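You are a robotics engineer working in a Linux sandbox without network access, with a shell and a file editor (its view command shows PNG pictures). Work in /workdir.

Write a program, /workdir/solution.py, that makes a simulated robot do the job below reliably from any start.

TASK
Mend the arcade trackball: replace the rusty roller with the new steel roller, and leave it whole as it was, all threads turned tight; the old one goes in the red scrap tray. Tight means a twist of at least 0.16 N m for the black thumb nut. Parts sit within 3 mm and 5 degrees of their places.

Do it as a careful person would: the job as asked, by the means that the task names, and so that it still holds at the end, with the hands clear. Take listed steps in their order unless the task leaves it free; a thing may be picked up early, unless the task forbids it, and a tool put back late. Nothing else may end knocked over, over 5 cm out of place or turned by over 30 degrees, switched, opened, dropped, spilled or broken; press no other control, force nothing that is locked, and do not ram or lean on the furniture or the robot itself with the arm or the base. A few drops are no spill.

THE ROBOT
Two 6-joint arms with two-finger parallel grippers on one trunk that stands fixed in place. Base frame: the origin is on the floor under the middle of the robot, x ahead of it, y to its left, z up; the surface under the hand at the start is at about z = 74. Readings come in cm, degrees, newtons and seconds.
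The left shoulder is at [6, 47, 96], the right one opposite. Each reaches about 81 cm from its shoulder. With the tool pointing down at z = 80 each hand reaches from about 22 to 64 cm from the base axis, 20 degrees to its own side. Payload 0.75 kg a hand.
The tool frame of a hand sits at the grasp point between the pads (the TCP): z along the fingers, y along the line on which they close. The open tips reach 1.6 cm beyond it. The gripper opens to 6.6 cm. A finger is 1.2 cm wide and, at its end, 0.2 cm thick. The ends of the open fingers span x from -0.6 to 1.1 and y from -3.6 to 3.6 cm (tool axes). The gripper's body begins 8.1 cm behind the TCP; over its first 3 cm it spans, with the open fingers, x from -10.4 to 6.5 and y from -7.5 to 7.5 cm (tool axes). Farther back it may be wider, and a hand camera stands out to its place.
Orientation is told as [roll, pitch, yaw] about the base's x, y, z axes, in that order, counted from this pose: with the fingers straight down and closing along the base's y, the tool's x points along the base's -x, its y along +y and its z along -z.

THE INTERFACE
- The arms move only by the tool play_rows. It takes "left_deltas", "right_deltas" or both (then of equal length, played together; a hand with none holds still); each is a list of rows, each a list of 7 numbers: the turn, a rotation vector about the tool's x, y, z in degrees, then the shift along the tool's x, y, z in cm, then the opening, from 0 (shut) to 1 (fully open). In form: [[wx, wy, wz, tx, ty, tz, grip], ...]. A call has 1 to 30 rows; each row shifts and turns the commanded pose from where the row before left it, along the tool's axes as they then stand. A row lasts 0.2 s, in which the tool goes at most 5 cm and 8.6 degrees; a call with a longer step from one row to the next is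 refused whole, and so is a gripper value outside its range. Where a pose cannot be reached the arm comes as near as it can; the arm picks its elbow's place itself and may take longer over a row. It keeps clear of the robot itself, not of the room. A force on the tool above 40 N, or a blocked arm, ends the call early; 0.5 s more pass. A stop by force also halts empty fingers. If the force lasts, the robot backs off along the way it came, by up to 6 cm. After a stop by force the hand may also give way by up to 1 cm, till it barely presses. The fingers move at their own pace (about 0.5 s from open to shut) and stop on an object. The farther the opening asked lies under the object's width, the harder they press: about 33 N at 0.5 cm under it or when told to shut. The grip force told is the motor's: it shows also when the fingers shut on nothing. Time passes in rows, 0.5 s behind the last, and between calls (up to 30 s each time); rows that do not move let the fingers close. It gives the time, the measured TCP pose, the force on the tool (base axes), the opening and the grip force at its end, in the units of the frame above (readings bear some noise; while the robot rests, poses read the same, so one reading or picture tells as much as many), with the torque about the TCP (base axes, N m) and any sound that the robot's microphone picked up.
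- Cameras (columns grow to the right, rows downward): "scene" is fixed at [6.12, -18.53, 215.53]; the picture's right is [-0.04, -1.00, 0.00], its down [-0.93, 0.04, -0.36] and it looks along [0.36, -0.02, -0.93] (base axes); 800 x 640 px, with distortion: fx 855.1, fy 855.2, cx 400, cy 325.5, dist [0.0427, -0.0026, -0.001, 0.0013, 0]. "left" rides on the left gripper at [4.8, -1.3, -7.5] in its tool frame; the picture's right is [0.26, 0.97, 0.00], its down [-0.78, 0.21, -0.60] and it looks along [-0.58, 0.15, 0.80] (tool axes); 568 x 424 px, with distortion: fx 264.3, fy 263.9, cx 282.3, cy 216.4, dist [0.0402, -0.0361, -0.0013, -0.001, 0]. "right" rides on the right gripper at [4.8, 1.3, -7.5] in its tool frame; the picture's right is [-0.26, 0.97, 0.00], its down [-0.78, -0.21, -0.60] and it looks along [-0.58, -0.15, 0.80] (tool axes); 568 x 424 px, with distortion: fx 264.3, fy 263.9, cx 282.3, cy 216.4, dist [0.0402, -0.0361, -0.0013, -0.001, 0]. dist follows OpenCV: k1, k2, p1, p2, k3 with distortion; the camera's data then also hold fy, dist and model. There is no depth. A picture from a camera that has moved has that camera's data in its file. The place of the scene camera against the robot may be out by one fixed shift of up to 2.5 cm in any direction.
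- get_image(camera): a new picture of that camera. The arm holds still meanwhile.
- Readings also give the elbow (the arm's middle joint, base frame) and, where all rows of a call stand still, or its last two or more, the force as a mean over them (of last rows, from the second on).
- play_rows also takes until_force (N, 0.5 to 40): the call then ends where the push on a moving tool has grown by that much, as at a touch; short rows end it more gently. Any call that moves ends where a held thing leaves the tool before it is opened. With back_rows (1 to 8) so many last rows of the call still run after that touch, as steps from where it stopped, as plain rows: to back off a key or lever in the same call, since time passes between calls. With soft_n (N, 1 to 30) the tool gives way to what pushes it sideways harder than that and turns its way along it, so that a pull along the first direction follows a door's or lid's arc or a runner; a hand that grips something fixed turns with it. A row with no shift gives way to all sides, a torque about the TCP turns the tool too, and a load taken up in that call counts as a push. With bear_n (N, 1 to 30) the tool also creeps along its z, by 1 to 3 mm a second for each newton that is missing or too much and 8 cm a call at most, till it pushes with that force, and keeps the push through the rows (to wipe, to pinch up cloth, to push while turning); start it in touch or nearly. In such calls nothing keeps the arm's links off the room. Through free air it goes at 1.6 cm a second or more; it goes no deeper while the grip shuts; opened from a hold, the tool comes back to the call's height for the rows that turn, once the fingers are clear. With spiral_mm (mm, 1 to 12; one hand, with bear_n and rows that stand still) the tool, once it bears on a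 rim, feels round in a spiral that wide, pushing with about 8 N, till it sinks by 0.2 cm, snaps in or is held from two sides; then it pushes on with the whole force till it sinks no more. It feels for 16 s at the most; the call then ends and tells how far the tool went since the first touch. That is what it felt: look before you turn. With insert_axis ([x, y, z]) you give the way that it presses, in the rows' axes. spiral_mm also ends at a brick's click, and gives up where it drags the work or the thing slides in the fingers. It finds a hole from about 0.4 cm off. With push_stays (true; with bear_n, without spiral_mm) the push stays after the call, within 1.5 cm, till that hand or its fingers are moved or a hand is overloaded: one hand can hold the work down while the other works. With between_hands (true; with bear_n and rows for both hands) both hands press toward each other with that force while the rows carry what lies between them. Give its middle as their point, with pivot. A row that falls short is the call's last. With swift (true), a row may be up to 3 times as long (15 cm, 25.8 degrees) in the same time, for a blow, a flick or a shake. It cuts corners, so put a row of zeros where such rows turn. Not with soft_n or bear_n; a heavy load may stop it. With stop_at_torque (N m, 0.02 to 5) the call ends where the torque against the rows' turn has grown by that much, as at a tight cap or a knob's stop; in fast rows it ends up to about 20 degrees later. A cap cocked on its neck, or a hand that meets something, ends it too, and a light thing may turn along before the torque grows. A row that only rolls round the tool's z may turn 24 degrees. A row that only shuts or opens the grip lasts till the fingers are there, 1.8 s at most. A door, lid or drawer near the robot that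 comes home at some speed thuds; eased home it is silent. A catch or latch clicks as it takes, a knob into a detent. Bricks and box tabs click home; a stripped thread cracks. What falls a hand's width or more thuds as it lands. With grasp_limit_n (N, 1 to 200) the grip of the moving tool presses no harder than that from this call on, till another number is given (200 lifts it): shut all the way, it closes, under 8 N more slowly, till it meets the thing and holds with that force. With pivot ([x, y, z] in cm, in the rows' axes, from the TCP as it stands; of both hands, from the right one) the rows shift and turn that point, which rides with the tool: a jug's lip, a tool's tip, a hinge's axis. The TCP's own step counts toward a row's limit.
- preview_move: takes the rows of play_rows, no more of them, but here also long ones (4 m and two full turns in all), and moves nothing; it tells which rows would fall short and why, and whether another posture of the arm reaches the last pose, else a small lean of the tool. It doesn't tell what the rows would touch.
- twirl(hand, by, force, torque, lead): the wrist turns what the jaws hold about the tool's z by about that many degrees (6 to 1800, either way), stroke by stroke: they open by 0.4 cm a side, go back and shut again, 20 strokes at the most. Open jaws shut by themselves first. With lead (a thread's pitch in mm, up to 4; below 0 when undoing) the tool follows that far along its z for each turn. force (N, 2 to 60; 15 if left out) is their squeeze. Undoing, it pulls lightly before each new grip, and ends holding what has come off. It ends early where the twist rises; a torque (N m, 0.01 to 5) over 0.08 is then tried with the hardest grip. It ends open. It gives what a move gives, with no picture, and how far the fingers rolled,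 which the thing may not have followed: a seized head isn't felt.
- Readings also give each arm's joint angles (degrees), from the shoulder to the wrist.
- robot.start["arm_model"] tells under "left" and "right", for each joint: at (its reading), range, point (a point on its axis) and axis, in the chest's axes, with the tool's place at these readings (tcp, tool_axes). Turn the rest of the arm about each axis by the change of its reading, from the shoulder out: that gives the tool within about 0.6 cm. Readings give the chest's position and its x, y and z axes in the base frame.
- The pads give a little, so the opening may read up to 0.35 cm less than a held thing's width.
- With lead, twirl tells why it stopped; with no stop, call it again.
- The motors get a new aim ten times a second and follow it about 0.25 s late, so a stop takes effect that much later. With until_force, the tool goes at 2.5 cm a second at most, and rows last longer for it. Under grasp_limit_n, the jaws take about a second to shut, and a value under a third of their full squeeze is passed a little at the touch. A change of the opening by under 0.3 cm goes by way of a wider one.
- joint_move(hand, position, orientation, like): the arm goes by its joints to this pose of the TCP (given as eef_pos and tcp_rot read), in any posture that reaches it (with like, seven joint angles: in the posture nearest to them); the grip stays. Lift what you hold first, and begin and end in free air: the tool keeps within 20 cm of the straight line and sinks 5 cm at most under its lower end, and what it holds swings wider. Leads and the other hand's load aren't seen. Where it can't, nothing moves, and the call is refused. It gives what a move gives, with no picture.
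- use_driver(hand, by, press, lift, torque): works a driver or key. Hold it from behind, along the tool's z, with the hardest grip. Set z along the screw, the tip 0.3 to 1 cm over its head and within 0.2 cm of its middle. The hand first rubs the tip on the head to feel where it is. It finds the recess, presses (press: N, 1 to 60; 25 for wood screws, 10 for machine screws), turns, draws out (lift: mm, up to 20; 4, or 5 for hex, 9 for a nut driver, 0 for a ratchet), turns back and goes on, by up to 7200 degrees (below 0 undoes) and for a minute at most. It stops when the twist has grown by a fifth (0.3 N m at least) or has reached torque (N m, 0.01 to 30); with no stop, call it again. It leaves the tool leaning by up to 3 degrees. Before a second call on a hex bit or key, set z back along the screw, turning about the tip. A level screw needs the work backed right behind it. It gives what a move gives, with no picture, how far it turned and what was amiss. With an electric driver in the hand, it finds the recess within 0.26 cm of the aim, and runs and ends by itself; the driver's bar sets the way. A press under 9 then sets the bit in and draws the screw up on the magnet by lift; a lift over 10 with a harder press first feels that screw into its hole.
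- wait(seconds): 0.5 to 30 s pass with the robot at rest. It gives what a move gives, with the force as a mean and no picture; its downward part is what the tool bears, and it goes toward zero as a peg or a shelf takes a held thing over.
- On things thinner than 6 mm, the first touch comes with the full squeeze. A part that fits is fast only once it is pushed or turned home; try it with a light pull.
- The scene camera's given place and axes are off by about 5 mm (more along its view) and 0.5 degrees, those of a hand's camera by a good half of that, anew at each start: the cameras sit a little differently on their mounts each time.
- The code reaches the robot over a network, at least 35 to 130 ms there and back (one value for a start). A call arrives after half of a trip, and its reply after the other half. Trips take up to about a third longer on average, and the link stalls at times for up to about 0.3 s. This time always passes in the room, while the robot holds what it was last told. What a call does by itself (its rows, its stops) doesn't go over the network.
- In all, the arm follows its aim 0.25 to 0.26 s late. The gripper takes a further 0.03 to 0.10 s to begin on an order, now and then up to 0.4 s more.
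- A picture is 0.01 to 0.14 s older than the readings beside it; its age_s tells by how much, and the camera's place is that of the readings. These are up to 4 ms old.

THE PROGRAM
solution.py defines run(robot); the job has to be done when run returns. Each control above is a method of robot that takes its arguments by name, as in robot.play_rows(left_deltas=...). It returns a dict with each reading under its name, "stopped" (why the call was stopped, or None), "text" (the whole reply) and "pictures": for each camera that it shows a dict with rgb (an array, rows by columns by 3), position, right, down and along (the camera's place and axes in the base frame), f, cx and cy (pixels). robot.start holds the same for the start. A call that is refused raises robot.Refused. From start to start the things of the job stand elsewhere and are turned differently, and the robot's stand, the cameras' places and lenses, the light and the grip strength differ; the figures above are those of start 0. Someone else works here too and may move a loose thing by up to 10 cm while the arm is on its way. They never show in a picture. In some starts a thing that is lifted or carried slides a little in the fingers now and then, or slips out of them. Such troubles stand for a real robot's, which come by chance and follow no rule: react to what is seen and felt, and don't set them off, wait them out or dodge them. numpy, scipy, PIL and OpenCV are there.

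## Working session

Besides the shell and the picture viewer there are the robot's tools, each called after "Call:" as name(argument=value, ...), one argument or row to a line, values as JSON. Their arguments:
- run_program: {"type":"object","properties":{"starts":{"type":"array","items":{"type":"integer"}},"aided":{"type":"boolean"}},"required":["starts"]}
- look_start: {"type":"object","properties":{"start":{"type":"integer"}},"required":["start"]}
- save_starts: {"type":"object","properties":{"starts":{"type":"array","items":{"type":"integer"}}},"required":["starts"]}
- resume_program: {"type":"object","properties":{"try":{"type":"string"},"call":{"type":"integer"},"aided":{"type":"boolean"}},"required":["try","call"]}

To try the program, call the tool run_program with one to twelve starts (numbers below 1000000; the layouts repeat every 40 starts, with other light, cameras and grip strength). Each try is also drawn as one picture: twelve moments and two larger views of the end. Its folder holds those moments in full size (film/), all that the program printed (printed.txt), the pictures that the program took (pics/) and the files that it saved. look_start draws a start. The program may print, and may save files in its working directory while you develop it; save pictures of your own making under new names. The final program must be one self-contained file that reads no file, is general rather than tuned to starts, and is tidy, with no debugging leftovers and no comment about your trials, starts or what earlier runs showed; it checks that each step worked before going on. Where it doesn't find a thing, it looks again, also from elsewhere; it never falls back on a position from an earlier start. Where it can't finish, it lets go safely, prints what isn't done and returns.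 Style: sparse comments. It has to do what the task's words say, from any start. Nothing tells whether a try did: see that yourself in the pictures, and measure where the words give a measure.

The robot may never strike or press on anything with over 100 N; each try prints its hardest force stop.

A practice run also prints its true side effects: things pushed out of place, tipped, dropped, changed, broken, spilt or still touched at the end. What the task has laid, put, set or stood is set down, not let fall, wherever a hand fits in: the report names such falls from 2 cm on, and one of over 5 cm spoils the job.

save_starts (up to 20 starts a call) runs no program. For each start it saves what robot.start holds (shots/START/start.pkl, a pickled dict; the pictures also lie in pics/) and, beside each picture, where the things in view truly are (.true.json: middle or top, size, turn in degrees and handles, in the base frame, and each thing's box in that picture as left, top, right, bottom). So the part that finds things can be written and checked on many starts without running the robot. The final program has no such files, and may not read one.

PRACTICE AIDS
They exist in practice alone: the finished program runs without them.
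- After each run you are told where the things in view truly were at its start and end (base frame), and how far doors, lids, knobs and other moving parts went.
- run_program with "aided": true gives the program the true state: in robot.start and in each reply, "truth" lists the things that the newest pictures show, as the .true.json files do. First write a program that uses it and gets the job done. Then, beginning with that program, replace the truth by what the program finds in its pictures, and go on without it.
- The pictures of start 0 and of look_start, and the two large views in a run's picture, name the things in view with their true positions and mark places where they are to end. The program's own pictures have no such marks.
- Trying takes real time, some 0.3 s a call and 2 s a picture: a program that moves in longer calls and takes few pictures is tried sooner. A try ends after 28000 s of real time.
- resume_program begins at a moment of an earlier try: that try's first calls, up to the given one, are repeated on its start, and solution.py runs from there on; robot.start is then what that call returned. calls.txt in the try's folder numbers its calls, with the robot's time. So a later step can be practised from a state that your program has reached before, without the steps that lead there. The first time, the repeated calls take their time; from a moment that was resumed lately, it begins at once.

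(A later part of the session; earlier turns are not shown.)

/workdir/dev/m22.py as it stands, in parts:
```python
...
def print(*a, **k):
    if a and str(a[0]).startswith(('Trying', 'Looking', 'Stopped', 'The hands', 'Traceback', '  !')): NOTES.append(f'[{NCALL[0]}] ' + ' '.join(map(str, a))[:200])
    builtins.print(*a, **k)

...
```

Call:
run_program(
  starts=[135,136,137,138,139,140,141,144],
  aided=true,
)

```text
start 135: the program ran to its end; ended at 2889 s after 1841 calls; force stops 0; side effects: none; picture: runs/045_start135/film.png
truly, at the start (base frame, cm): new steel roller middle [35.4, -0.8, 74.9], turned 37.0 degrees; large yellow ball middle [46.0, -4.0, 79.6], turned -90.0 degrees; cream trackball cover middle [46.9, -4.0, 80.7], turned -90.0 degrees; black thumb nut middle [51.6, -4.0, 82.0], turned -90.0 degrees; red scrap tray top [47.5, 27.0, 75.2], turned -90.0 degrees; red scrap tray middle [47.5, 27.0, 76.0], turned -90.0 degrees; arcade trackball housing middle [46.9, -4.0, 78.3], turned -90.0 degrees; blue work board middle [53.5, -4.0, 75.4], turned -90.0 degrees
truly, at the end (base frame, cm): new steel roller middle [43.8, -5.8, 77.1], turned -92.0 degrees; steel roller middle [48.2, -1.6, 77.1], turned -2.0 degrees; large yellow ball middle [46.3, -4.1, 79.6], turned -91.0 degrees; cream trackball cover middle [47.1, -4.2, 80.7], turned -92.0 degrees; black thumb nut middle [51.9, -4.2, 82.0], turned -87.0 degrees; rusty roller middle [47.4, 26.6, 76.1], turned -90.0 degrees; red scrap tray top [47.5, 27.0, 75.2], turned -90.0 degrees; red trackball ball middle [47.1, 48.4, 76.4], turned -2.0 degrees; small white dish middle [47.1, 48.4, 75.0], turned -2.0 degrees; red scrap tray middle [47.5, 27.0, 76.0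], turned -90.0 degrees
r right ['1'] ['1']
1790     track cover 0.96 0.96 err[ 0.05  0.08 -0.01] y0 t0/0
1796     track cover 0.98 0.98 err[ 0.03  0.08 -0.01] y0 t0/0
1809   slid cover housing now [-2.    0.35 -0.17] nut[ 0.05  0.17 -0.01] y-87 t0 cover[-2.    0.25 -0.27]
1818   inspect cover 0.88 0.62 0.88 0.88 (array([ 0.28, -0.17,  6.5 ]), 'err[ 0.03  0.1  -0.01] y0 t0/0')
1818   choose cover right ['1'] ['1']
1821     track cover 0.90 0.90 err[ 0.06  0.1  -0.01] y0 t0/0
1828     track cover 0.97 0.97 err[ 0.04  0.09 -0.01] y0 t0/0
1838   slid cover housing now [-2.    0.35 -0.17] nut[ 0.05  0.17 -0.01] y-87 t0 cover[-2.    0.25 -0.27]
Stopped, because 12 tries failed. Not done: slide the trackball back to its place
                                                                                                                                                                                                                                                                                                                                                                                                                                                                                                                                                                                                                                                                                                                                                                                                                                                                                                                                                                                                                                                                                                                                                                                                                                                                                                                                                                                                                                                                                                                                                            
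[1838] Stopped, because 12 tries failed. Not done: slide the trackball back to its place
END housing [-2.    0.35 -0.17] new roller [-0.    0.01 -0.02 -0.  ] ball [-0.05 -0.03 -0.  ] cover [ 0.   -0.1  -0.1   0.01] thumb nut [-0.05  0.07  0.  ]
calls 1841 pics 251 real 2084 cpu 83 sim 2888.9

start 136: the program ran to its end; ended at 2489 s after 1650 calls; force stops 0; side effects: none; picture: runs/045_start136/film.png
truly, at the start (base frame, cm): new steel roller middle [50.5, -14.1, 75.7], turned 37.0 degrees; large yellow ball middle [46.0, -4.0, 79.6], turned -90.0 degrees; cream trackball cover middle [46.8, -4.0, 80.7], turned -90.0 degrees; black thumb nut middle [51.6, -4.0, 82.0], turned -90.0 degrees; red scrap tray top [47.5, 27.0, 75.2], turned -90.0 degrees; arcade trackball housing middle [46.9, -4.0, 78.3], turned -90.0 degrees; red scrap tray middle [47.5, 27.0, 76.0], turned -90.0 degrees; blue work board middle [53.5, -4.0, 75.4], turned -90.0 degrees
truly, at the end (base frame, cm): steel roller middle [48.6, -1.6, 77.1], turned -5.0 degrees; large yellow ball middle [46.5, -4.0, 79.6], turned -92.0 degrees; cream trackball cover middle [47.4, -4.1, 80.7], turned -95.0 degrees; black thumb nut middle [52.2, -4.5, 82.0], turned -45.0 degrees; rusty roller middle [47.5, 26.8, 76.1], turned -91.0 degrees; red scrap tray top [47.5, 27.0, 75.2], turned -90.0 degrees; red trackball ball middle [44.0, 50.5, 76.4], turned -5.0 degrees; small white dish middle [44.0, 50.5, 75.0], turned -5.0 degrees; red scrap tray middle [47.5, 27.0, 76.0], turned -90.0 degrees
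.03] nut[-0.03  0.01 -0.01] y-45 t0 cover[-5.    0.55 -0.03]
1625   inspect cover 0.82 0.38 0.82 0.82 (array([ 0.51, -0.05,  6.5 ]), 'err[-0.04 -0.03 -0.01] y-0 t0/0')
1625   choose cover right ['1'] ['1']
1628     track cover 0.90 0.90 err[-0.04 -0.01 -0.01] y-0 t0/0
1635     track cover 0.98 0.98 err[-0.04 -0.01 -0.01] y-0 t0/0
1647   slid cover housing now [-5.    0.55 -0.03] nut[ 0.07  0.02 -0.01] y-45 t0 cover[-5.    0.55 -0.03]
Stopped, because 12 tries failed. Not done: slide the trackball back to its place
                                                                                                                                                                                                                                                                                                                                                                                                                                                                                                                                                                                                                                                                                                                                                                                                                                                                                                                                                                                                                                                                                                                                                                                                                                                                                                                                                                                                                                                                                                                                                            
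[661]   ! 661 ['stopped in row 9 (right hand): the held thing left the tool; the commanded pose is now the measured one']
[661] Trying again, because the new roller slipped out of the fingers.
[1647] Stopped, because 12 tries failed. Not done: slide the trackball back to its place
END housing [-5.    0.55 -0.03] new roller [ 5.   -0.33 -0.2  -0.  ] ball [-0.05  0.03 -0.  ] cover [0.   0.   0.   0.01] thumb nut [0.07 0.01 0.  ]
calls 1650 pics 227 real 1885 cpu 78 sim 2488.7

start 137: the program ran to its end; ended at 2600 s after 1732 calls; force stops 0; side effects: none; picture: runs/045_start137/film.png
truly, at the start (base frame, cm): new steel roller middle [56.5, -18.6, 75.7], turned 110.0 degrees; large yellow ball middle [46.0, -4.0, 79.6], turned -90.0 degrees; cream trackball cover middle [46.8, -4.0, 80.7], turned -90.0 degrees; black thumb nut middle [51.6, -4.0, 82.0], turned -90.0 degrees; red scrap tray top [47.5, 27.0, 75.2], turned -90.0 degrees; arcade trackball housing middle [46.9, -4.0, 78.3], turned -90.0 degrees; red scrap tray middle [47.5, 27.0, 76.0], turned -90.0 degrees; blue work board middle [53.5, -4.0, 75.4], turned -90.0 degrees
truly, at the end (base frame, cm): new steel roller middle [44.0, -5.9, 77.1], turned -93.0 degrees; steel roller middle [48.5, -1.8, 77.1], turned -3.0 degrees; large yellow ball middle [46.6, -4.2, 79.6], turned -92.0 degrees; cream trackball cover middle [47.4, -4.3, 80.7], turned -93.0 degrees; rusty roller middle [47.6, 26.6, 76.1], turned -89.0 degrees; red scrap tray top [47.5, 27.0, 75.2], turned -90.0 degrees; red scrap tray middle [47.5, 27.0, 76.0], turned -90.0 degrees
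nut[ 0.06 -0.05 -0.01] y-29 t0 cover[-3.    0.55 -0.36]
1702   inspect cover 0.87 0.43 0.87 0.87 (array([ 0.57, -0.27,  6.5 ]), 'err[ 0.02  0.08 -0.01] y0 t0/0')
1702   choose cover right ['1'] ['1']
1705     track cover 0.89 0.89 err[-0.02  0.06 -0.01] y0 t0/0
1711     track cover 0.96 0.96 err[-0.03  0.06 -0.01] y0 t0/0
1729   slid cover housing now [-3.    0.65 -0.36] nut[ 0.06 -0.05 -0.01] y-29 t0 cover[-3.    0.55 -0.36]
Stopped, because 12 tries failed. Not done: slide the trackball back to its place
                                                                                                                                                                                                                                                                                                                                                                                                                                                                                                                                                                                                                                                                                                                                                                                                                                                                                                                                                                                                                                                                                                                                                                                                                                                                                                                                                                                                                                                                                                                                                            
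[711]   ! 711 ['stopped in row 27 (right hand): the held thing left the tool; the commanded pose is now the measured one']
[711] Trying again, because the new roller slipped out of the fingers.
[1729] Stopped, because 12 tries failed. Not done: slide the trackball back to its place
END housing [-3.    0.65 -0.36] new roller [-0.   -0.06  0.02 -0.  ] ball [-0.05  0.06 -0.  ] cover [ 0.   -0.1   0.    0.01] thumb nut [-0.04 -0.05  0.  ]
calls 1732 pics 236 real 1890 cpu 80 sim 2600.1

start 138: the program ran to its end; ended at 2437 s after 1612 calls; force stops 1, the hardest at 40 N; side effects: none; picture: runs/045_start138/film.png
truly, at the start (base frame, cm): new steel roller middle [39.1, -23.7, 75.5], turned 177.0 degrees; large yellow ball middle [46.0, -9.0, 79.6], turned -90.0 degrees; cream trackball cover middle [46.8, -9.0, 80.7], turned -90.0 degrees; black thumb nut middle [51.6, -9.0, 82.0], turned -90.0 degrees; red scrap tray top [47.5, 22.0, 75.2], turned -90.0 degrees; arcade trackball housing middle [46.9, -9.0, 78.3], turned -90.0 degrees; blue work board middle [53.5, -9.0, 75.4], turned -90.0 degrees; red scrap tray middle [47.5, 22.0, 76.0], turned -90.0 degrees
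truly, at the end (base frame, cm): new steel roller middle [43.7, -11.0, 77.1], turned -91.0 degrees; steel roller middle [48.2, -6.7, 77.1], turned -1.0 degrees; large yellow ball middle [46.3, -9.2, 79.6], turned -92.0 degrees; cream trackball cover middle [47.2, -9.3, 80.7], turned -91.0 degrees; black thumb nut middle [51.9, -9.4, 82.0], turned -95.0 degrees; rusty roller middle [47.5, 21.6, 76.1], turned -90.0 degrees; red scrap tray top [47.5, 22.0, 75.2], turned -90.0 degrees; red trackball ball middle [43.7, 41.1, 76.4], turned 1.0 degrees; small white dish middle [43.7, 41.1, 75.0], turned 1.0 degrees; red scrap tray middle [47.5, 22.0, 76.0], turned -90.0 degrees
1'] ['1']
1593     track cover 0.91 0.91 err[-0.01  0.1  -0.01] y-0 t0/0
1600     track cover 0.98 0.98 err[-0.02  0.12 -0.01] y-0 t0/0
1609   slid cover housing now [-1.    0.35 -0.39] nut[-0.05 -0.02 -0.01] y-95 t0 cover[-1.    0.35 -0.39]
Stopped, because 12 tries failed. Not done: slide the trackball back to its place
                                                                                                                                                                                                                                                                                                                                                                                                                                                                                                                                                                                                                                                                                                                                                                                                                                                                                                                                                                                                                                                                                                                                                                                                                                                                                                                                                                                                                                                 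                                                                                                           
[823]   ! 823 ['stopped in row 1 (right hand): the force on the tool passed its limit at 40 N (the readings are from after the stop); the commanded pose is now the measured one']
[823] Trying again, because the right arm stopped short: stopped in row 1 (right hand): the force on the tool passed its limit at 40 N (the readings are from after the stop); the commanded pose is now the m
[1609] Stopped, because 12 tries failed. Not done: slide the trackball back to its place
END housing [-1.    0.35 -0.39] new roller [-0.   -0.12  0.04 -0.  ] ball [-0.05  0.09 -0.  ] cover [0.   0.   0.   0.01] thumb nut [-0.05 -0.02  0.  ]
calls 1612 pics 229 real 1778 cpu 77 sim 2437.2

start 139: the program ran to its end; ended at 2394 s after 1624 calls; force stops 0; side effects: none; picture: runs/045_start139/film.png
truly, at the start (base frame, cm): new steel roller middle [42.8, -26.5, 75.7], turned -153.0 degrees; large yellow ball middle [46.0, -4.0, 79.6], turned -90.0 degrees; cream trackball cover middle [46.8, -4.0, 80.7], turned -90.0 degrees; black thumb nut middle [51.6, -4.0, 82.0], turned -90.0 degrees; red scrap tray top [47.5, 27.0, 75.2], turned -90.0 degrees; arcade trackball housing middle [46.9, -4.0, 78.3], turned -90.0 degrees; red scrap tray middle [47.5, 27.0, 76.0], turned -90.0 degrees; blue work board middle [53.5, -4.0, 75.4], turned -90.0 degrees; red trackball ball middle [42.2, 45.7, 76.4], turned -26.0 degrees
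truly, at the end (base frame, cm): new steel roller middle [43.7, -5.8, 77.1], turned -92.0 degrees; steel roller middle [48.2, -1.6, 77.1], turned -2.0 degrees; large yellow ball middle [46.3, -4.1, 79.6], turned -88.0 degrees; cream trackball cover middle [47.2, -4.2, 80.7], turned -92.0 degrees; black thumb nut middle [51.9, -4.3, 82.0], turned -118.0 degrees; rusty roller middle [47.6, 26.6, 76.1], turned -89.0 degrees; red scrap tray top [47.5, 27.0, 75.2], turned -90.0 degrees; red trackball ball middle [42.2, 45.7, 76.4], turned -26.0 degrees; small white dish middle [42.2, 45.7, 75.0], turned -26.0 degrees; red scrap tray middle [47.5, 27.0, 76.0], turned -90.0 degrees
er right ['1'] ['1']
1575     track cover 0.96 0.96 err[-0.04 -0.02 -0.01] y0 t0/0
1581     track cover 0.97 0.97 err[-0.06 -0.04 -0.01] y0 t0/0
1591   slid cover housing now [-2.    0.35 -0.17] nut[-0.05  0.06 -0.01] y-119 t0 cover[-2.    0.35 -0.17]
1600   inspect cover 0.82 0.57 0.82 0.83 (array([ 0.3, -0.2,  6.5]), 'err[-0.05 -0.03 -0.01] y0 t0/0')
1600   choose cover right ['1'] ['1']
1603     track cover 0.87 0.87 err[-0.06 -0.03 -0.01] y0 t0/0
1610     track cover 0.98 0.98 err[-0.07 -0.01 -0.01] y0 t0/0
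1621   slid cover housing now [-2.    0.35 -0.07] nut[-0.05  0.06 -0.01] y-118 t0 cover[-2.    0.35 -0.17]
Stopped, because 12 tries failed. Not done: slide the trackball back to its place
                                                                                                                                                                                                                                                                                                                                                                                                                                                                                                                                                                                                                                                                                                                                                                                                                                                                                                                                                                                                                                                                                                                                                                                                                                                                                                                                                                                                                                                                                                                                                            
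[1621] Stopped, because 12 tries failed. Not done: slide the trackball back to its place
END housing [-2.    0.35 -0.07] new roller [-0.   -0.09 -0.02 -0.  ] ball [-0.05 -0.03 -0.  ] cover [ 0.    0.   -0.1   0.01] thumb nut [-0.05 -0.03  0.  ]
calls 1624 pics 217 real 1797 cpu 72 sim 2394.4

start 140: the program ran to its end; ended at 2634 s after 1685 calls; force stops 0; side effects: none; picture: runs/045_start140/film.png
truly, at the start (base frame, cm): new steel roller middle [53.1, -20.7, 76.1], turned 136.0 degrees; large yellow ball middle [46.0, -4.0, 79.6], turned -90.0 degrees; cream trackball cover middle [46.8, -4.0, 80.7], turned -90.0 degrees; black thumb nut middle [51.6, -4.0, 82.0], turned -90.0 degrees; red scrap tray top [47.5, 27.0, 75.2], turned -90.0 degrees; red scrap tray middle [47.5, 27.0, 76.0], turned -90.0 degrees; arcade trackball housing middle [46.9, -4.0, 78.3], turned -90.0 degrees; blue work board middle [53.5, -4.0, 75.4], turned -90.0 degrees; red trackball ball middle [47.4, 45.3, 76.4], turned 14.0 degrees
truly, at the end (base frame, cm): new steel roller middle [43.8, -5.2, 77.1], turned -98.0 degrees; steel roller middle [48.7, -1.6, 77.1], turned -8.0 degrees; large yellow ball middle [46.5, -3.8, 79.6], turned -91.0 degrees; cream trackball cover middle [47.4, -4.0, 80.7], turned -98.0 degrees; black thumb nut middle [52.1, -4.6, 82.0], turned -136.0 degrees; rusty roller middle [47.6, 26.7, 76.1], turned -89.0 degrees; red scrap tray top [47.5, 27.0, 75.2], turned -90.0 degrees; red trackball ball middle [47.4, 45.3, 76.4], turned 14.0 degrees; small white dish middle [47.4, 45.3, 75.0], turned 14.0 degrees; red scrap tray middle [47.5, 27.0, 76.0], turned -90.0 degrees
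 0.12]
1663   inspect cover 0.89 0.29 0.89 0.89 (array([0.58, 0.08, 6.5 ]), 'err[ 0.02 -0.04 -0.01] y-0 t0/0')
1663   choose cover right ['1'] ['1']
1666     track cover 0.91 0.91 err[ 0.04 -0.03 -0.01] y-0 t0/0
1672     track cover 0.99 0.99 err[-0.01 -0.03 -0.01] y-0 t0/0
1682   slid cover housing now [-8.    0.56  0.12] nut[-0.01  0.06 -0.01] y-136 t0 cover[-8.    0.56  0.12]
Stopped, because 12 tries failed. Not done: slide the trackball back to its place
                                                                                                                                                                                                                                                                                                                                                                                                                                                                                                                                                                                                                                                                                                                                                                                                                                                                                                                                                                                                                                                                                                                                                                                                                                                                                                                                                                                                                                                                                                                                                            
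[1457]   ! 1457 ["right hand out of reach, approached as far as the arm can: row 1 (row 1: the arm can't take that pose from this posture; short by 0.0 cm and 3.0 degrees)"]
[1457] Trying again, because the right arm stopped short: out of reach.
[1682] Stopped, because 12 tries failed. Not done: slide the trackball back to its place
END housing [-8.    0.56  0.12] new roller [ 0.   -0.03  0.12 -0.  ] ball [-0.06  0.08 -0.  ] cover [0.   0.   0.   0.01] thumb nut [-0.    0.06  0.  ]
calls 1685 pics 224 real 2053 cpu 73 sim 2634.3

start 141: the program ran to its end; ended at 2592 s after 1708 calls; force stops 0; side effects: none; picture: runs/045_start141/film.png
truly, at the start (base frame, cm): new steel roller middle [54.0, -16.0, 75.7], turned -18.0 degrees; large yellow ball middle [46.0, -4.0, 79.6], turned -90.0 degrees; cream trackball cover middle [46.8, -4.0, 80.7], turned -90.0 degrees; black thumb nut middle [51.6, -4.0, 82.0], turned -90.0 degrees; red scrap tray top [47.5, 27.0, 75.2], turned -90.0 degrees; red scrap tray middle [47.5, 27.0, 76.0], turned -90.0 degrees; arcade trackball housing middle [46.9, -4.0, 78.3], turned -90.0 degrees; blue work board middle [53.5, -4.0, 75.4], turned -90.0 degrees
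truly, at the end (base frame, cm): new steel roller middle [43.9, -6.0, 77.1], turned -93.0 degrees; steel roller middle [48.5, -1.9, 77.1], turned -3.0 degrees; large yellow ball middle [46.5, -4.4, 79.6], turned -32.0 degrees; cream trackball cover middle [47.4, -4.4, 80.7], turned -93.0 degrees; black thumb nut middle [52.1, -4.7, 82.0], turned -14.0 degrees; rusty roller middle [47.5, 26.5, 76.1], turned -90.0 degrees; red scrap tray top [47.5, 27.0, 75.2], turned -90.0 degrees; red trackball ball middle [42.8, 53.1, 76.4], turned -34.0 degrees; small white dish middle [42.8, 53.1, 75.0], turned -34.0 degrees; red scrap tray middle [47.5, 27.0, 76.0], turned -90.0 degrees
cover right ['1'] ['1']
1653     track cover 0.94 0.94 err[ 0.02 -0.   -0.01] y0 t0/0
1661     track cover 0.91 0.91 err[-0.    0.02 -0.01] y0 t0/0
1668   slid cover housing now [-3.    0.55 -0.36] nut[-0.04 -0.05 -0.01] y-14 t0 cover[-3.    0.55 -0.36]
1677   inspect cover 0.84 0.54 0.84 0.84 (array([ 0.61, -0.34,  6.5 ]), 'err[ 0.05  0.01 -0.01] y0 t0/0')
1677   choose cover right ['1'] ['1']
1680     track cover 0.93 0.93 err[-0.   -0.   -0.01] y0 t0/0
1689     track cover 0.93 0.93 err[-0.01  0.01 -0.01] y0 t0/0
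1705   slid cover housing now [-3.    0.55 -0.46] nut[-0.04 -0.05 -0.01] y-14 t0 cover[-3.    0.55 -0.46]
Stopped, because 12 tries failed. Not done: slide the trackball back to its place
                                                                                                                                                                                                                                                                                                                                                                                                                                                                                                                                                                                                                                                                                                                                                                                                                                                                                                                                                                                                                                                                                                                                                                                                                                                                                                                                                                                                                                                                                                                                                            
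[1705] Stopped, because 12 tries failed. Not done: slide the trackball back to its place
END housing [-3.    0.55 -0.46] new roller [-0.   -0.06  0.02 -0.  ] ball [-0.05 -0.04 -0.  ] cover [0.   0.   0.   0.01] thumb nut [-0.04 -0.05  0.  ]
calls 1708 pics 224 real 1905 cpu 77 sim 2592.1

start 144: the program ran to its end; ended at 2448 s after 1629 calls; force stops 0; side effects: none; picture: runs/045_start144/film.png
truly, at the start (base frame, cm): new steel roller middle [48.7, -25.2, 75.7], turned 0.0 degrees; large yellow ball middle [51.0, -14.0, 79.6], turned -90.0 degrees; cream trackball cover middle [51.8, -14.0, 80.7], turned -90.0 degrees; black thumb nut middle [56.6, -14.0, 82.0], turned -90.0 degrees; red scrap tray top [52.5, 17.0, 75.2], turned -90.0 degrees; red scrap tray middle [52.5, 17.0, 76.0], turned -90.0 degrees; arcade trackball housing middle [51.9, -14.0, 78.3], turned -90.0 degrees; blue work board middle [58.5, -14.0, 75.4], turned -90.0 degrees; red trackball ball middle [52.2, 38.6, 76.4], turned -13.0 degrees; small white dish middle [52.2, 38.6, 75.0], turned -13.0 degrees
truly, at the end (base frame, cm): steel roller middle [53.1, -11.6, 77.1], turned -1.0 degrees; large yellow ball middle [51.2, -14.1, 79.6], turned -90.0 degrees; cream trackball cover middle [52.1, -14.1, 80.7], turned -91.0 degrees; black thumb nut middle [56.8, -14.2, 82.0], turned -79.0 degrees; rusty roller middle [52.5, 16.7, 76.1], turned -90.0 degrees; red scrap tray top [52.5, 17.0, 75.2], turned -90.0 degrees; red trackball ball middle [52.2, 38.6, 76.4], turned -13.0 degrees; small white dish middle [52.2, 38.6, 75.0], turned -13.0 degrees; red scrap tray middle [52.5, 17.0, 76.0], turned -90.0 degrees
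0.09] nut[-0.05 -0.02 -0.01] y-79 t0 cover[-1.    0.25 -0.09]
1606   inspect cover 0.87 0.88 0.87 0.87 (array([ 0.22, -0.1 ,  6.5 ]), 'err[-0.03 -0.02 -0.01] y-0 t0/0')
1606   choose cover right ['1'] ['1']
1609     track cover 0.98 0.98 err[-0.07 -0.02 -0.01] y-0 t0/0
1613     track cover 0.92 0.92 err[-0.08 -0.04 -0.01] y-0 t0/0
1626   slid cover housing now [-1.    0.15 -0.09] nut[-0.05 -0.02 -0.01] y-79 t0 cover[-1.    0.25 -0.09]
Stopped, because 12 tries failed. Not done: slide the trackball back to its place
                                                                                                                                                                                                                                                                                                                                                                                                                                                                                                                                                                                                                                                                                                                                                                                                                                                                                                                                                                                                                                                                                                                                                                                                                                                                                                                                                                                                                                                                                                                                                            
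[363]   ! 363 ['stopped in row 18 (right hand): the held thing left the tool; the commanded pose is now the measured one']
[363] Trying again, because the cover slipped out of the fingers.
[1626] Stopped, because 12 tries failed. Not done: slide the trackball back to its place
END housing [-1.    0.15 -0.09] new roller [-0.   -0.02  0.04 -0.  ] ball [ 0.05 -0.01 -0.  ] cover [0.   0.1  0.   0.01] thumb nut [ 0.05 -0.02  0.  ]
calls 1629 pics 237 real 1788 cpu 75 sim 2448.1
```

```bash
cd /workdir; awk '$1>=735 && $1<=900' runs/045_start138/printed.txt | cut -c1-220; grep -n "new roller" runs/045_start136/printed.txt | tail -5 | cut -c1-200
```

```text
741   inspect housing 0.84 0.84 0.84 0.84 0.08 0.08 0.28 0.27 (array([ 0.07, -0.02, -0.  ]), 'err[ 0.02 -0.02 -0.  ] y0 t0/0')
741   choose cover right ['0', '1'] ['0', '1']
744     track cover 0.87 0.88 err[-0.04 -0.05 -0.  ] y0 t0/0
751     track cover 0.95 0.95 err[-0.07 -0.03 -0.  ] y0 t0/0
755   picked cover w0.92 F[0.8, 0.5, -3.8] tz-0.03 lean 0 roll -3
759     hold cover 0.97 [ 0.03 -0.12 -0.02 -0.01 -0.02  0.02] err[-0.05 -0.03 -0.03] y0 t1/0
767     hold cover 0.95 [ 0.05  0.02 -0.03  0.   -0.    0.01] err[-0.02 -0.01  0.04] y0 t0/0
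771   release cover w0.92 F[4.5, 2.7, 13.9] tz0.01 [0.38 0.15 7.31]
782   inspect cover 0.89 0.89 0.00 0.00 0.89 0.89 0.89 0.91 0.89 0.34 (array([ 0.04, -0.03,  6.48]), 'err[-0.01 -0.03 -0.03] y0 t0/0')
782     track housing 0.26 0.34 err[ 0.02 -0.02 -0.  ] y0 t0/0
782 t 855 sim 1234
785     track thumb nut 1.00 1.00 err[-0.01  0.   -0.01] t2/0
785   choose thumb nut right ['8', '6'] ['8', '1']
788     track thumb nut 0.96 0.96 err[-0.09 -0.03 -0.01] t2/0
793     track thumb nut 0.87 0.87 err[-0.08 -0.05 -0.01] t2/0
798   picked thumb nut w2.39 F[0.4, -0.1, -2.2] tz-0.01 lean 5 roll 17
801     hold thumb nut 0.98 [ 0.13 -2.34 -0.02 -0.35  0.07 -0.01] err[ 0.05  0.01 -0.13] t2/2
801     track cover 0.93 0.93 err[-0.02 -0.01 -0.01] y1 t0/0
809     hold thumb nut 0.98 [ 0.12 -0.22 -0.02 -0.    0.01 -0.  ] err[ 0.    0.03 -0.09] t0/1
809     track cover 0.90 0.90 err[-0.04 -0.03 -0.01] y1 t0/0
826     hold thumb nut 0.84 [-0.04  0.42  0.   -0.03 -0.01  0.  ] err[-0.04 -0.03 -0.04] t1/1
829     hold thumb nut 0.79 [-0.05  0.47  0.01 -0.01 -0.    0.01] err[-0.03 -0.1  -0.08] t1/0
832   release thumb nut w2.38 F[-1.4, 0.4, 2.1] tz-0.01 [  5.98 -11.01   0.83]
843   inspect cover 0.90 0.90 0.90 0.90 (array([ 0.04, -0.09,  6.5 ]), 'err[-0.01  0.01 -0.01] y-0 t0/0')
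852   inspect thumb nut 0.96 0.96 0.96 0.97 0.27 0.20 0.32 0.23 (array([  5.98, -11.02,   0.66]), 'err[-0.02 -0.02 -0.04] t3/0')
852   choose thumb nut right ['7', '4'] ['7', '1']
855     track thumb nut 0.96 0.96 err[-0.01 -0.01 -0.04] t3/0
862     track thumb nut 0.91 0.91 err[-0.03 -0.02 -0.04] t3/0
868   picked thumb nut w2.48 F[2.8, 1.4, -3.4] tz-0.02 lean 4 roll 22
871     hold thumb nut 0.98 [ 0.03 -1.77 -0.01 -0.01  0.03  0.  ] err[-0.02  0.01 -0.07] t1/2
871     track cover 0.94 0.96 err[-0.07  0.02 -0.01] y-0 t0/0
882     hold thumb nut 1.00 [ 0.04 -0.34 -0.01  0.    0.    0.  ] err[-0.05 -0.04 -0.08] t0/1
882     track cover 0.90 0.90 err[-0.05  0.03 -0.01] y-0 t0/0
106:727   release new roller w1.28 F[0.1, -1.6, 1.6] tz-0.01 [-2.35 -1.54  2.58]
107:739   inspect new roller 0.69 0.67 0.01 0.01 0.68 0.67 0.38 0.17 0.22 0.17 0.13 0.15 0.19 0.15 0.32 0.36 0.36 0.16 (array([-2.37, -1.48,  2.26]), 'err[ 0.03  0.02 -0.04] y1 t1/53')
110:Done: seat the new roller
240:[661] Trying again, because the new roller slipped out of the fingers.
242:END housing [-5.    0.55 -0.03] new roller [ 5.   -0.33 -0.2  -0.  ] ball [-0.05  0.03 -0.  ] cover [0.   0.   0.   0.01] thumb nut [0.07 0.01 0.  ]
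```

```bash
cd /workdir && for s in 135 136 140; do grep -E "twist|slid" runs/045_start$s/printed.txt | tail -14 | head -7 | cut -c1-200; echo; done; sed -n 815,825p runs/045_start138/calls.txt | cut -c1-400
```

```text
1482   slid cover housing now [-3.    0.75 -0.36] nut[ 0.06 -0.05 -0.01] y-89 t0 cover[-3.    0.65 -0.36]
1516   slid cover housing now [-4.    0.75 -0.24] nut[ 0.05  0.14 -0.01] y-89 t0 cover[-4.    0.65 -0.34]
1547   slid cover housing now [-2.    0.25 -0.17] nut[ 0.05  0.07 -0.01] y-87 t0 cover[-2.    0.25 -0.17]
1580   slid cover housing now [-2.    0.35 -0.17] nut[ 0.05  0.07 -0.01] y-87 t0 cover[-2.    0.25 -0.17]
1607   slid cover housing now [-2.    0.35 -0.27] nut[ 0.05  0.07 -0.01] y-87 t0 cover[-2.    0.25 -0.27]
1644   slid cover housing now [-2.    0.35 -0.27] nut[ 0.05  0.07 -0.01] y-87 t0 cover[-2.    0.25 -0.27]
1677   slid cover housing now [-2.    0.35 -0.17] nut[ 0.05  0.07 -0.01] y-87 t0 cover[-2.    0.25 -0.27]

1280   slid cover housing now [-6.    0.45 -0.01] nut[-0.02 -0.01 -0.01] y-46 t0 cover[-6.    0.45 -0.11]
1313   slid cover housing now [-6.    0.55 -0.01] nut[ 0.07  0.1  -0.01] y-45 t0 cover[-6.    0.45 -0.11]
1345   slid cover housing now [-6.    0.55 -0.01] nut[ 0.07  0.1  -0.01] y-45 t0 cover[-6.    0.45 -0.11]
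1376   slid cover housing now [-6.    0.55 -0.01] nut[ 0.08  0.   -0.01] y-45 t0 cover[-6.    0.45 -0.01]
1409   slid cover housing now [-6.    0.55 -0.01] nut[ 0.08  0.   -0.01] y-45 t0 cover[-6.    0.45 -0.01]
1442   slid cover housing now [-6.    0.55 -0.01] nut[ 0.07  0.1  -0.01] y-45 t0 cover[-6.    0.45 -0.11]
1476   slid cover housing now [-5.    0.55 -0.03] nut[ 0.07  0.02 -0.01] y-45 t0 cover[-5.    0.45 -0.03]

1315   twist 29 32 36 37 21 35 32 14 28 27 25 23 21 20 21 25 16 17 15 0 15 29 turns 0.00 Fz -0.1 nut[-0.08  0.01 -0.01] y-139 t0 cover[-10.     0.66  -1.05]
1359   slid cover housing now [-5.    1.05 -0.63] nut[-0.03  0.01 -0.01] y-134 t0 cover[-5.    1.05 -0.73]
1394   slid cover housing now [-13.     0.37   0.69] nut[-0.14  0.04 -0.01] y-142 t0 cover[-13.     0.47   0.59]
1427   slid cover housing now [-10.     0.36   0.15] nut[-0.1   0.11 -0.01] y-139 t0 cover[-10.     0.46   0.05]
1483   slid cover housing now [-8.    0.56  0.12] nut[-0.01  0.06 -0.01] y-137 t0 cover[-8.    0.56  0.02]
1510   slid cover housing now [-8.    0.56  0.12] nut[ 0.   -0.04 -0.01] y-137 t0 cover[-8.    0.56  0.12]
1543   slid cover housing now [-8.    0.56  0.12] nut[ 0.   -0.04 -0.01] y-137 t0 cover[-8.    0.56  0.12]

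815 1275.1 s play_rows
816 1276.3 s play_rows
817 1277.5 s play_rows
818 1278.6 s play_rows
819 1280.8 s play_rows
820 1282.0 s play_rows
821 1283.2 s play_rows
822 1284.3 s play_rows
823 1285.0 s play_rows
824 1289.3 s play_rows
825 1290.3 s play_rows
```

```bash
cd /workdir && sed -n 798,832p runs/045_start138/calls.txt | tr '\n' ';'; grep -E "^(832|8[0-9][0-9]|9[0-2][0-9]) +(twist|pull)" runs/045_start138/printed.txt | cut -c1-330; echo; grep -h -E "twist.*\(" runs/04[45]_*/printed.txt | cut -c1-200; grep -h "pull" runs/04[45]_*/printed.txt | cut -c1-110
```

```text
798 1254.0 s play_rows;799 1258.2 s play_rows;800 1259.2 s play_rows;801 1259.2 s get_image;802 1261.1 s play_rows;803 1262.2 s play_rows;804 1263.4 s play_rows;805 1264.6 s play_rows;806 1265.8 s play_rows;807 1267.0 s play_rows;808 1267.9 s play_rows;809 1268.0 s get_image;810 1269.1 s play_rows;811 1270.3 s play_rows;812 1271.5 s play_rows;813 1272.7 s play_rows;814 1273.8 s play_rows;815 1275.1 s play_rows;816 1276.3 s play_rows;817 1277.5 s play_rows;818 1278.6 s play_rows;819 1280.8 s play_rows;820 1282.0 s play_rows;821 1283.2 s play_rows;822 1284.3 s play_rows;823 1285.0 s play_rows;824 1289.3 s play_rows;825 1290.3 s play_rows;826 1290.4 s get_image;827 1292.1 s play_rows;828 1293.0 s play_rows;829 1293.1 s get_image;830 1294.2 s play_rows;831 1295.4 s play_rows;832 1297.2 s play_rows;902   twist 1(-0.03 0.00 0.40 F0) 1(-0.01 0.02 0.42 F-1) -2(0.18 0.05 0.20 F2) 2(0.17 -0.11 -0.13 F4) turns 5.80 Fz 4.2 nut[-0.05  0.    0.49] y31 t0 cover[ 0.    0.15 -0.1 ]
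917   pull False gap 1.24->1.26 share 0.92 0.93 z 8.99->9.54 F 4->-12 nut[-0.05  0.08  0.49] y32 t0 cover[-1.    0.15 -0.29]

971   twist 0(0.05 0.05 0.36 F0) 0(0.12 -0.01 0.31 F2) -1(0.01 -0.04 0.03 F8) 4(0.02 -0.01 -0.01 F4) turns 5.88 Fz 3.9 nut[-0.05  0.    0.49] y51 t0 cover[0.   0.25 0.  ]
852   twist 1(-0.02 -0.09 0.07 F-2) 2(0.06 -0.05 0.05 F-2) -1(0.11 -0.01 0.04 F1) 4(0.01 0.12 0.27 F-2) turns 5.76 Fz -1.9 nut[0.14 0.47 0.89] y45 t1 cover[-2.    0.05 -0.17]
889   twist 2(-0.01 -0.03 0.01 F1) -1(-0.01 -0.03 0.01 F6) 1(-0.01 -0.03 0.01 F7) 1(0.02 -0.07 -0.05 F5) turns 5.76 Fz 5.2 nut[ 0.05 -0.03  0.49] y42 t0 cover[-2.    0.05 -0.27]
1010   twist 3(0.12 0.14 0.58 F-1) 4(0.16 0.18 0.49 F1) 5(0.20 0.17 0.27 F0) 0(0.10 0.23 0.17 F-1) turns 5.71 Fz -0.6 nut[-0.06  0.48  0.69] y101 t2 cover[-1.    0.25 -0.09]
1040   twist 0(-0.00 -0.03 0.29 F2) 2(0.06 -0.01 -0.08 F12) 3(0.05 -0.01 -0.08 F10) 3(0.15 -0.02 -0.10 F12) turns 5.71 Fz 12.0 nut[-0.05 -0.02  0.49] y102 t0 cover[-1.    0.25 -0.09]
777   twist 3(0.03 -0.12 0.09 F-1) 2(0.05 -0.10 0.02 F-1) 0(0.10 -0.06 -0.00 F2) 0(-0.03 -0.02 0.01 F-8) turns 5.83 Fz -8.4 nut[-0.05 -0.08  0.59] y111 t0 cover[ 1.    0.25 -0.11]
939   twist 1(-0.02 -0.01 -0.02 F13) -2(-0.02 -0.01 -0.03 F16) 3(-0.03 -0.03 -0.04 F22) 4(0.07 -0.00 -0.13 F18) turns 5.76 Fz 17.9 nut[-0.05  0.02  0.49] y62 t0 cover[1.   0.25 0.09]
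959   twist 1(0.04 -0.03 -0.03 F6) 2(0.04 -0.02 -0.04 F10) 0(0.06 -0.02 -0.04 F12) -1(0.11 -0.04 -0.08 F10) turns 5.79 Fz 10.1 nut[-0.05  0.08  0.49] y94 t0 cover[-1.    0.15 -0.09]
866   twist 1(0.03 -0.05 0.04 F4) 0(0.04 -0.05 0.02 F8) 3(0.05 -0.04 0.02 F12) 5(0.04 -0.03 -0.03 F7) turns 5.79 Fz 6.7 nut[0.05 0.   0.49] y123 t0 cover[0.   0.05 0.  ]
945   twist 7(0.04 -0.18 0.15 F1) 2(0.04 -0.18 -0.04 F-1) 2(0.05 -0.18 -0.05 F6) 5(0.00 -0.05 -0.08 F11) turns 5.78 Fz 11.0 nut[0.05 0.1  0.49] y119 t0 cover[0.   0.05 0.  ]
1060   twist 7(0.02 -0.02 0.01 F-3) 4(0.03 -0.01 0.01 F-0) 2(0.05 0.02 0.00 F1) 4(0.01 -0.09 0.13 F-7) turns 5.78 Fz -6.7 nut[-0.05  0.    0.59] y88 t1 cover[0.   0.15 0.  ]
918   twist 0(-0.00 -0.12 0.12 F0) 2(0.04 -0.07 0.10 F-0) 3(0.02 -0.10 0.02 F3) 5(0.01 -0.01 0.10 F-5) turns 5.79 Fz -4.9 nut[0.05 0.08 0.59] y114 t0 cover[-1.    0.15 -0.19]
971   twist -2(0.00 -0.01 0.23 F1) 5(0.09 0.04 0.20 F1) 6(0.09 0.05 -0.06 F10) 4(0.17 -0.06 -0.08 F2) turns 5.79 Fz 1.9 nut[-0.05 -0.08  0.49] y123 t0 cover[1.   0.15 0.09]
902   twist 1(-0.03 0.00 0.40 F0) 1(-0.01 0.02 0.42 F-1) -2(0.18 0.05 0.20 F2) 2(0.17 -0.11 -0.13 F4) turns 5.80 Fz 4.2 nut[-0.05  0.    0.49] y31 t0 cover[ 0.    0.15 -0.1 ]
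865   twist 3(0.02 -0.05 0.15 F0) 2(0.05 -0.01 -0.01 F8) 1(0.06 0.01 -0.02 F11) -2(0.07 -0.04 0.00 F4) turns 5.78 Fz 4.3 nut[-0.05  0.    0.49] y63 t0 cover[0.   0.15 0.  ]
915   twist 2(-0.04 -0.10 0.02 F3) 3(-0.03 -0.09 0.01 F6) 0(-0.01 -0.08 0.00 F12) 0(0.02 -0.10 -0.00 F4) turns 5.72 Fz 3.9 nut[-0.05  0.02  0.49] y32 t0 cover[1.   0.25 0.19]
952   twist 3(0.04 -0.05 -0.05 F0) 3(0.07 -0.05 -0.06 F10) 7(0.08 -0.04 -0.07 F12) 6(0.10 -0.04 -0.10 F5) turns 5.79 Fz 4.6 nut[0.05 0.   0.49] y141 t0 cover[0.   0.15 0.  ]
823   twist -1(-0.00 0.00 0.34 F5) -2(0.03 0.01 0.35 F10) 2(0.13 0.14 0.22 F15) 0(0.39 -0.01 0.24 F12) turns 5.83 Fz 12.0 nut[ 0.55 -0.1   0.59] y66 t1 cover[ 0.    0.15 -0.1 ]
856   twist -1(-0.01 0.03 0.25 F8) -1(-0.01 0.03 0.25 F5) -2(0.07 0.06 0.24 F14) 0(0.29 -0.03 0.26 F11) turns 5.83 Fz 10.6 nut[ 0.55 -0.1   0.59] y71 t4 cover[ 0.    0.15 -0.1 ]
891   twist 2(-0.06 -0.04 0.26 F2) 1(0.05 0.04 0.23 F10) 3(0.17 0.08 0.20 F13) -3(0.34 0.05 0.27 F8) turns 5.83 Fz 7.9 nut[0.65 0.   0.59] y71 t3 cover[ 0.    0.15 -0.1 ]
920   twist 0(0.03 -0.03 0.24 F4) -4(0.08 -0.00 0.21 F13) 1(0.23 0.11 0.18 F13) 4(0.47 -0.17 0.22 F6) turns 5.83 Fz 6.5 nut[0.65 0.   0.59] y72 t2 cover[ 0.    0.15 -0.1 ]
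956   twist 1(0.08 0.02 0.31 F1) 8(0.10 0.01 0.13 F12) 2(0.11 0.01 0.12 F14) 5(0.06 0.11 0.12 F5) turns 5.83 Fz 4.6 nut[-0.05  0.    0.49] y76 t0 cover[0.   0.15 0.  ]
395   pull False gap 1.03->1.06 share 0.94 0.94 z 8.80->9.01 F 7->-9 nut[0.05 0.   0.49] y71 t0 cover[ 0.    0
411   pull True gap 1.14->1.95 share 0.92 0.90 z 8.91->9.77 F 6->-2 nut[-0.05  0.1   1.39] y132 t1 cover[ 0.  
987   pull False gap 1.39->1.41 share 0.89 0.92 z 9.18->9.21 F 6->-8 nut[-0.05 -0.02  0.49] y50 t0 cover[-1.  
371   pull True gap 1.38->2.04 share 0.90 0.91 z 9.18->9.85 F 2->-1 nut[-0.05  0.1   1.29] y139 t1 cover[0.   
858   pull True gap 1.75->2.26 share 0.93 0.92 z 9.53->10.07 F -1->-3 nut[0.13 0.67 1.39] y46 t1 cover[-2.    
905   pull False gap 1.35->1.37 share 0.93 0.93 z 9.14->9.42 F 6->-8 nut[ 0.06 -0.05  0.49] y43 t0 cover[-3.  
374   pull True gap 1.16->2.10 share 0.94 0.87 z 8.94->9.96 F 2->-0 nut[0.05 0.   1.59] y-173 t5 cover[0.   0.
1016   pull True gap 1.51->2.24 share 0.99 0.86 z 9.33->10.06 F 0->-3 nut[0.04 0.68 1.49] y101 t2 cover[-1.   
1056   pull False gap 1.26->1.27 share 0.90 0.91 z 9.07->9.37 F 10->-9 nut[-0.05 -0.04  0.49] y101 t0 cover[-2
276   pull True gap 1.51->2.04 share 0.93 0.92 z 9.25->9.81 F -0->-1 nut[0.05 0.02 1.29] y-130 t1 cover[ 1.   
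784   pull False gap 1.30->1.33 share 0.93 0.89 z 9.14->9.64 F -9->-11 nut[-0.05  0.02  0.49] y108 t0 cover[ 1
369   pull True gap 1.24->1.67 share 0.97 0.89 z 9.06->9.51 F 5->-0 nut[-0.15  0.02  0.99] y148 t1 cover[1.   
949   pull False gap 1.13->1.12 share 0.94 0.95 z 8.94->8.93 F 19->7 nut[-0.05  0.02  0.49] y62 t0 cover[1.   
353   pull True gap 1.29->1.84 share 0.97 0.90 z 9.07->9.60 F 0->-1 nut[-0.05  0.18  1.09] y171 t0 cover[-1.  
975   pull False gap 1.30->1.31 share 0.84 0.85 z 9.07->9.31 F 8->-5 nut[0.05 0.07 0.49] y92 t0 cover[-2.    0
377   pull True gap 1.28->1.69 share 0.97 0.87 z 9.08->9.51 F 4->-0 nut[0.15 0.1  0.99] y-177 t1 cover[0.   0.
882   pull False gap 1.33->1.35 share 0.91 0.94 z 9.12->9.42 F 7->-8 nut[-0.05 -0.02  0.49] y124 t0 cover[-1. 
389   pull True gap 1.38->1.76 share 0.93 0.88 z 9.13->9.56 F 1->-1 nut[0.15 0.1  0.99] y168 t0 cover[0.   0.0
961   pull False gap 1.38->1.40 share 0.92 0.93 z 9.18->9.32 F 10->-9 nut[0.05 0.07 0.49] y119 t0 cover[-2.   
363   pull True gap 1.38->1.77 share 0.93 0.89 z 9.18->9.62 F 9->1 nut[0.15 0.01 0.99] y150 t3 cover[1.   0.05
1067   pull False gap 1.33->1.35 share 0.92 0.91 z 9.25->10.05 F -6->-10 nut[-0.05  0.1   0.69] y87 t1 cover[0
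365   pull True gap 1.39->1.91 share 0.92 0.86 z 9.18->9.75 F -1->1 nut[0.35 0.29 1.19] y-178 t3 cover[-1.    
925   pull False gap 1.46->1.48 share 0.91 0.90 z 9.31->9.92 F -4->-12 nut[0.05 0.   0.59] y117 t1 cover[0.   
378   pull True gap 1.09->1.62 share 0.94 0.85 z 8.84->9.39 F 5->-1 nut[0.05 0.   1.09] y-162 t0 cover[0.   0.
986   pull False gap 1.37->1.39 share 0.98 0.99 z 9.17->9.60 F 4->-9 nut[-0.05 -0.1   0.49] y121 t0 cover[0.  
332   pull True gap 1.29->1.79 share 0.82 0.86 z 9.06->9.57 F 8->-2 nut[0.05 0.1  0.99] y-180 t1 cover[0.   0.
917   pull False gap 1.24->1.26 share 0.92 0.93 z 8.99->9.54 F 4->-12 nut[-0.05  0.08  0.49] y32 t0 cover[-1. 
379   pull True gap 1.41->1.82 share 0.98 0.87 z 9.19->9.64 F 5->-0 nut[-0.05  0.    0.99] y145 t2 cover[0.   
881   pull False gap 1.39->1.40 share 0.92 0.95 z 9.18->9.57 F 7->-8 nut[ 0.05 -0.02  0.49] y60 t0 cover[-1.  
375   pull True gap 1.05->1.56 share 0.96 0.92 z 8.82->9.35 F 7->-1 nut[-0.05  0.02  0.99] y135 t1 cover[1.   
931   pull False gap 1.27->1.29 share 0.96 0.90 z 9.06->9.29 F 7->-7 nut[-0.05  0.    0.49] y32 t0 cover[0.   
381   pull True gap 1.31->1.71 share 0.95 0.88 z 9.09->9.56 F 8->0 nut[0.15 0.   0.99] y-159 t1 cover[0.   0.1
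968   pull False gap 1.21->1.23 share 0.99 0.92 z 8.98->9.34 F 4->-6 nut[ 0.05 -0.03  0.49] y141 t0 cover[-2. 
320   pull True gap 1.35->2.06 share 0.95 0.89 z 9.18->9.91 F -0->-1 nut[0.15 0.29 1.49] y-159 t1 cover[-1.   
833   pull True gap 1.71->2.40 share 0.96 0.97 z 9.47->10.19 F 12->-0 nut[ 0.65 -0.1   1.29] y67 t1 cover[ 0. 
865   pull True gap 1.74->2.38 share 0.99 0.99 z 9.53->10.18 F 12->-0 nut[0.35 0.   1.29] y71 t2 cover[ 0.    
897   pull True gap 1.74->2.19 share 0.99 0.97 z 9.54->9.98 F 8->0 nut[0.65 0.2  1.09] y71 t3 cover[ 0.    0.1
929   pull True gap 1.72->2.11 share 0.99 0.97 z 9.50->9.91 F 7->0 nut[ 0.65 -0.2   0.99] y72 t1 cover[ 0.    
972   pull False gap 1.62->1.64 share 0.98 0.96 z 9.39->9.77 F 8->-8 nut[ 0.05 -0.02  0.49] y76 t0 cover[-1.  
```

```bash
cd /workdir && grep -l "state_\|SNAP" dev/*.py; cat dev/m21.py 2>/dev/null | head -40; ls runs/045_start140 runs/045_start138 runs/045_start136 | tr '\n' ' '; grep -E "^(7[7-9][0-9]|8[0-9][0-9]|9[0-6][0-9]) " runs/045_start144/printed.txt | grep -E "picked|hold|choose" | cut -c1-160
```

```text
dev/m20.py
dev/m22.py

def run(robot):
    for side in ('right', 'left'):
        arm = Arm(robot, side)
        T0 = arm.chain(arm.q)[0]
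        first = True
        for z in (76, 84, 92):
            for y in ((10, 0, -10, -20, -30) if side == 'right' else (0,)):
                out = []
                for yaw in (0, 90, 179, -60):
                    yaw *= 1 if side == 'right' else -1
                    poses = [frame((34, y, z), hand_axes(yaw))] + [frame((x, y, z), hand_axes(yaw)) for x in range(33, 6, -1)]
                    rows, prev = [], T0
                    for P_ in poses:
                        s = inv(prev) @ P_; prev = P_
                        rows.append([*turn_of(s[:3, :3]).tolist(), *s[:3, 3].tolist(), 1])
                    r = robot.preview_move(**{side + '_deltas': rows})
                    t = r['text']
                    if first and side == 'right': builtins.print(list(r), t[:700]); first = False
                    import re
                    m = re.search(r'row (\d+)[^a-z]*([a-z 0-9\']+)', t)
                    out.append(m and (35 - int(m.group(1)), m.group(2)[-12:]))
                builtins.print(side, z, y, out)
import builtins
runs/045_start136: calls.txt film film.png log.pkl pics printed.txt solution.py state_1_90.bin state_2_394.bin state_3_444.bin state_4_497.bin state_5_617.bin state_6_739.bin state_7_806.bin state_8_867.bin state_9_1249.bin  runs/045_start138: calls.txt film film.png log.pkl pics printed.txt solution.py state_1_87.bin state_2_357.bin state_3_413.bin state_4_465.bin state_5_591.bin state_6_653.bin state_7_726.bin state_8_782.bin state_9_1240.bin  runs/045_start140: calls.txt film film.png log.pkl pics printed.txt solution.py state_1_87.bin state_2_401.bin state_3_454.bin state_4_545.bin state_5_664.bin state_6_727.bin state_7_799.bin state_8_863.bin state_9_1326.bin 780   choose thumb nut right ['9', '9'] ['9', '2']
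799   picked thumb nut w2.4 F[1.9, 0.8, -3.0] tz0.02 lean 6 roll 59
802     hold thumb nut 0.98 [0.   2.88 0.01 0.19 0.   0.01] err[-0.25 -0.18  0.36] t3/1
807     hold thumb nut 0.98 [-0.01 -0.    0.02 -0.    0.    0.01] err[-0.29 -0.13  0.34] t0/4
836     hold thumb nut 0.96 [-0.    3.73  0.01  0.01 -0.01 -0.  ] err[-0.25 -0.15  0.31] t4/1
843     hold thumb nut 0.98 [-0.02 -0.    0.01 -0.   -0.    0.01] err[-0.24 -0.19  0.2 ] t0/3
868     hold thumb nut 1.00 [0.03 0.64 0.   0.01 0.   0.01] err[-0.29 -0.11  0.2 ] t1/2
877     hold thumb nut 1.00 [ 0.02 -0.06  0.   -0.   -0.    0.01] err[-0.24 -0.13  0.22] t0/3
900     hold thumb nut 0.98 [ 0.01  0.86 -0.01  0.01  0.    0.  ] err[-0.23 -0.11  0.23] t1/1
907     hold thumb nut 0.96 [ 0.01  0.03 -0.01 -0.    0.    0.01] err[-0.24 -0.13  0.19] t0/3
932     hold thumb nut 0.96 [-0.03  1.62  0.    0.01 -0.01 -0.  ] err[-0.19 -0.15  0.23] t2/0
943     hold thumb nut 0.78 [ 0.02  1.9  -0.01 -0.01  0.01 -0.  ] err[-0.22 -0.09  0.24] t1/2
```

```bash
cd /workdir && cat > solution.py <<'E'
def run(robot):
    print(robot.start['text'])
    r = robot.get_image(camera='right')
    print([(t['name'], t['centre'], t['yaw'], t['tilt']) for t in r['truth'] if 'centre' in t])
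    robot.get_image(camera='scene')
E
```

```text
(no output)
```

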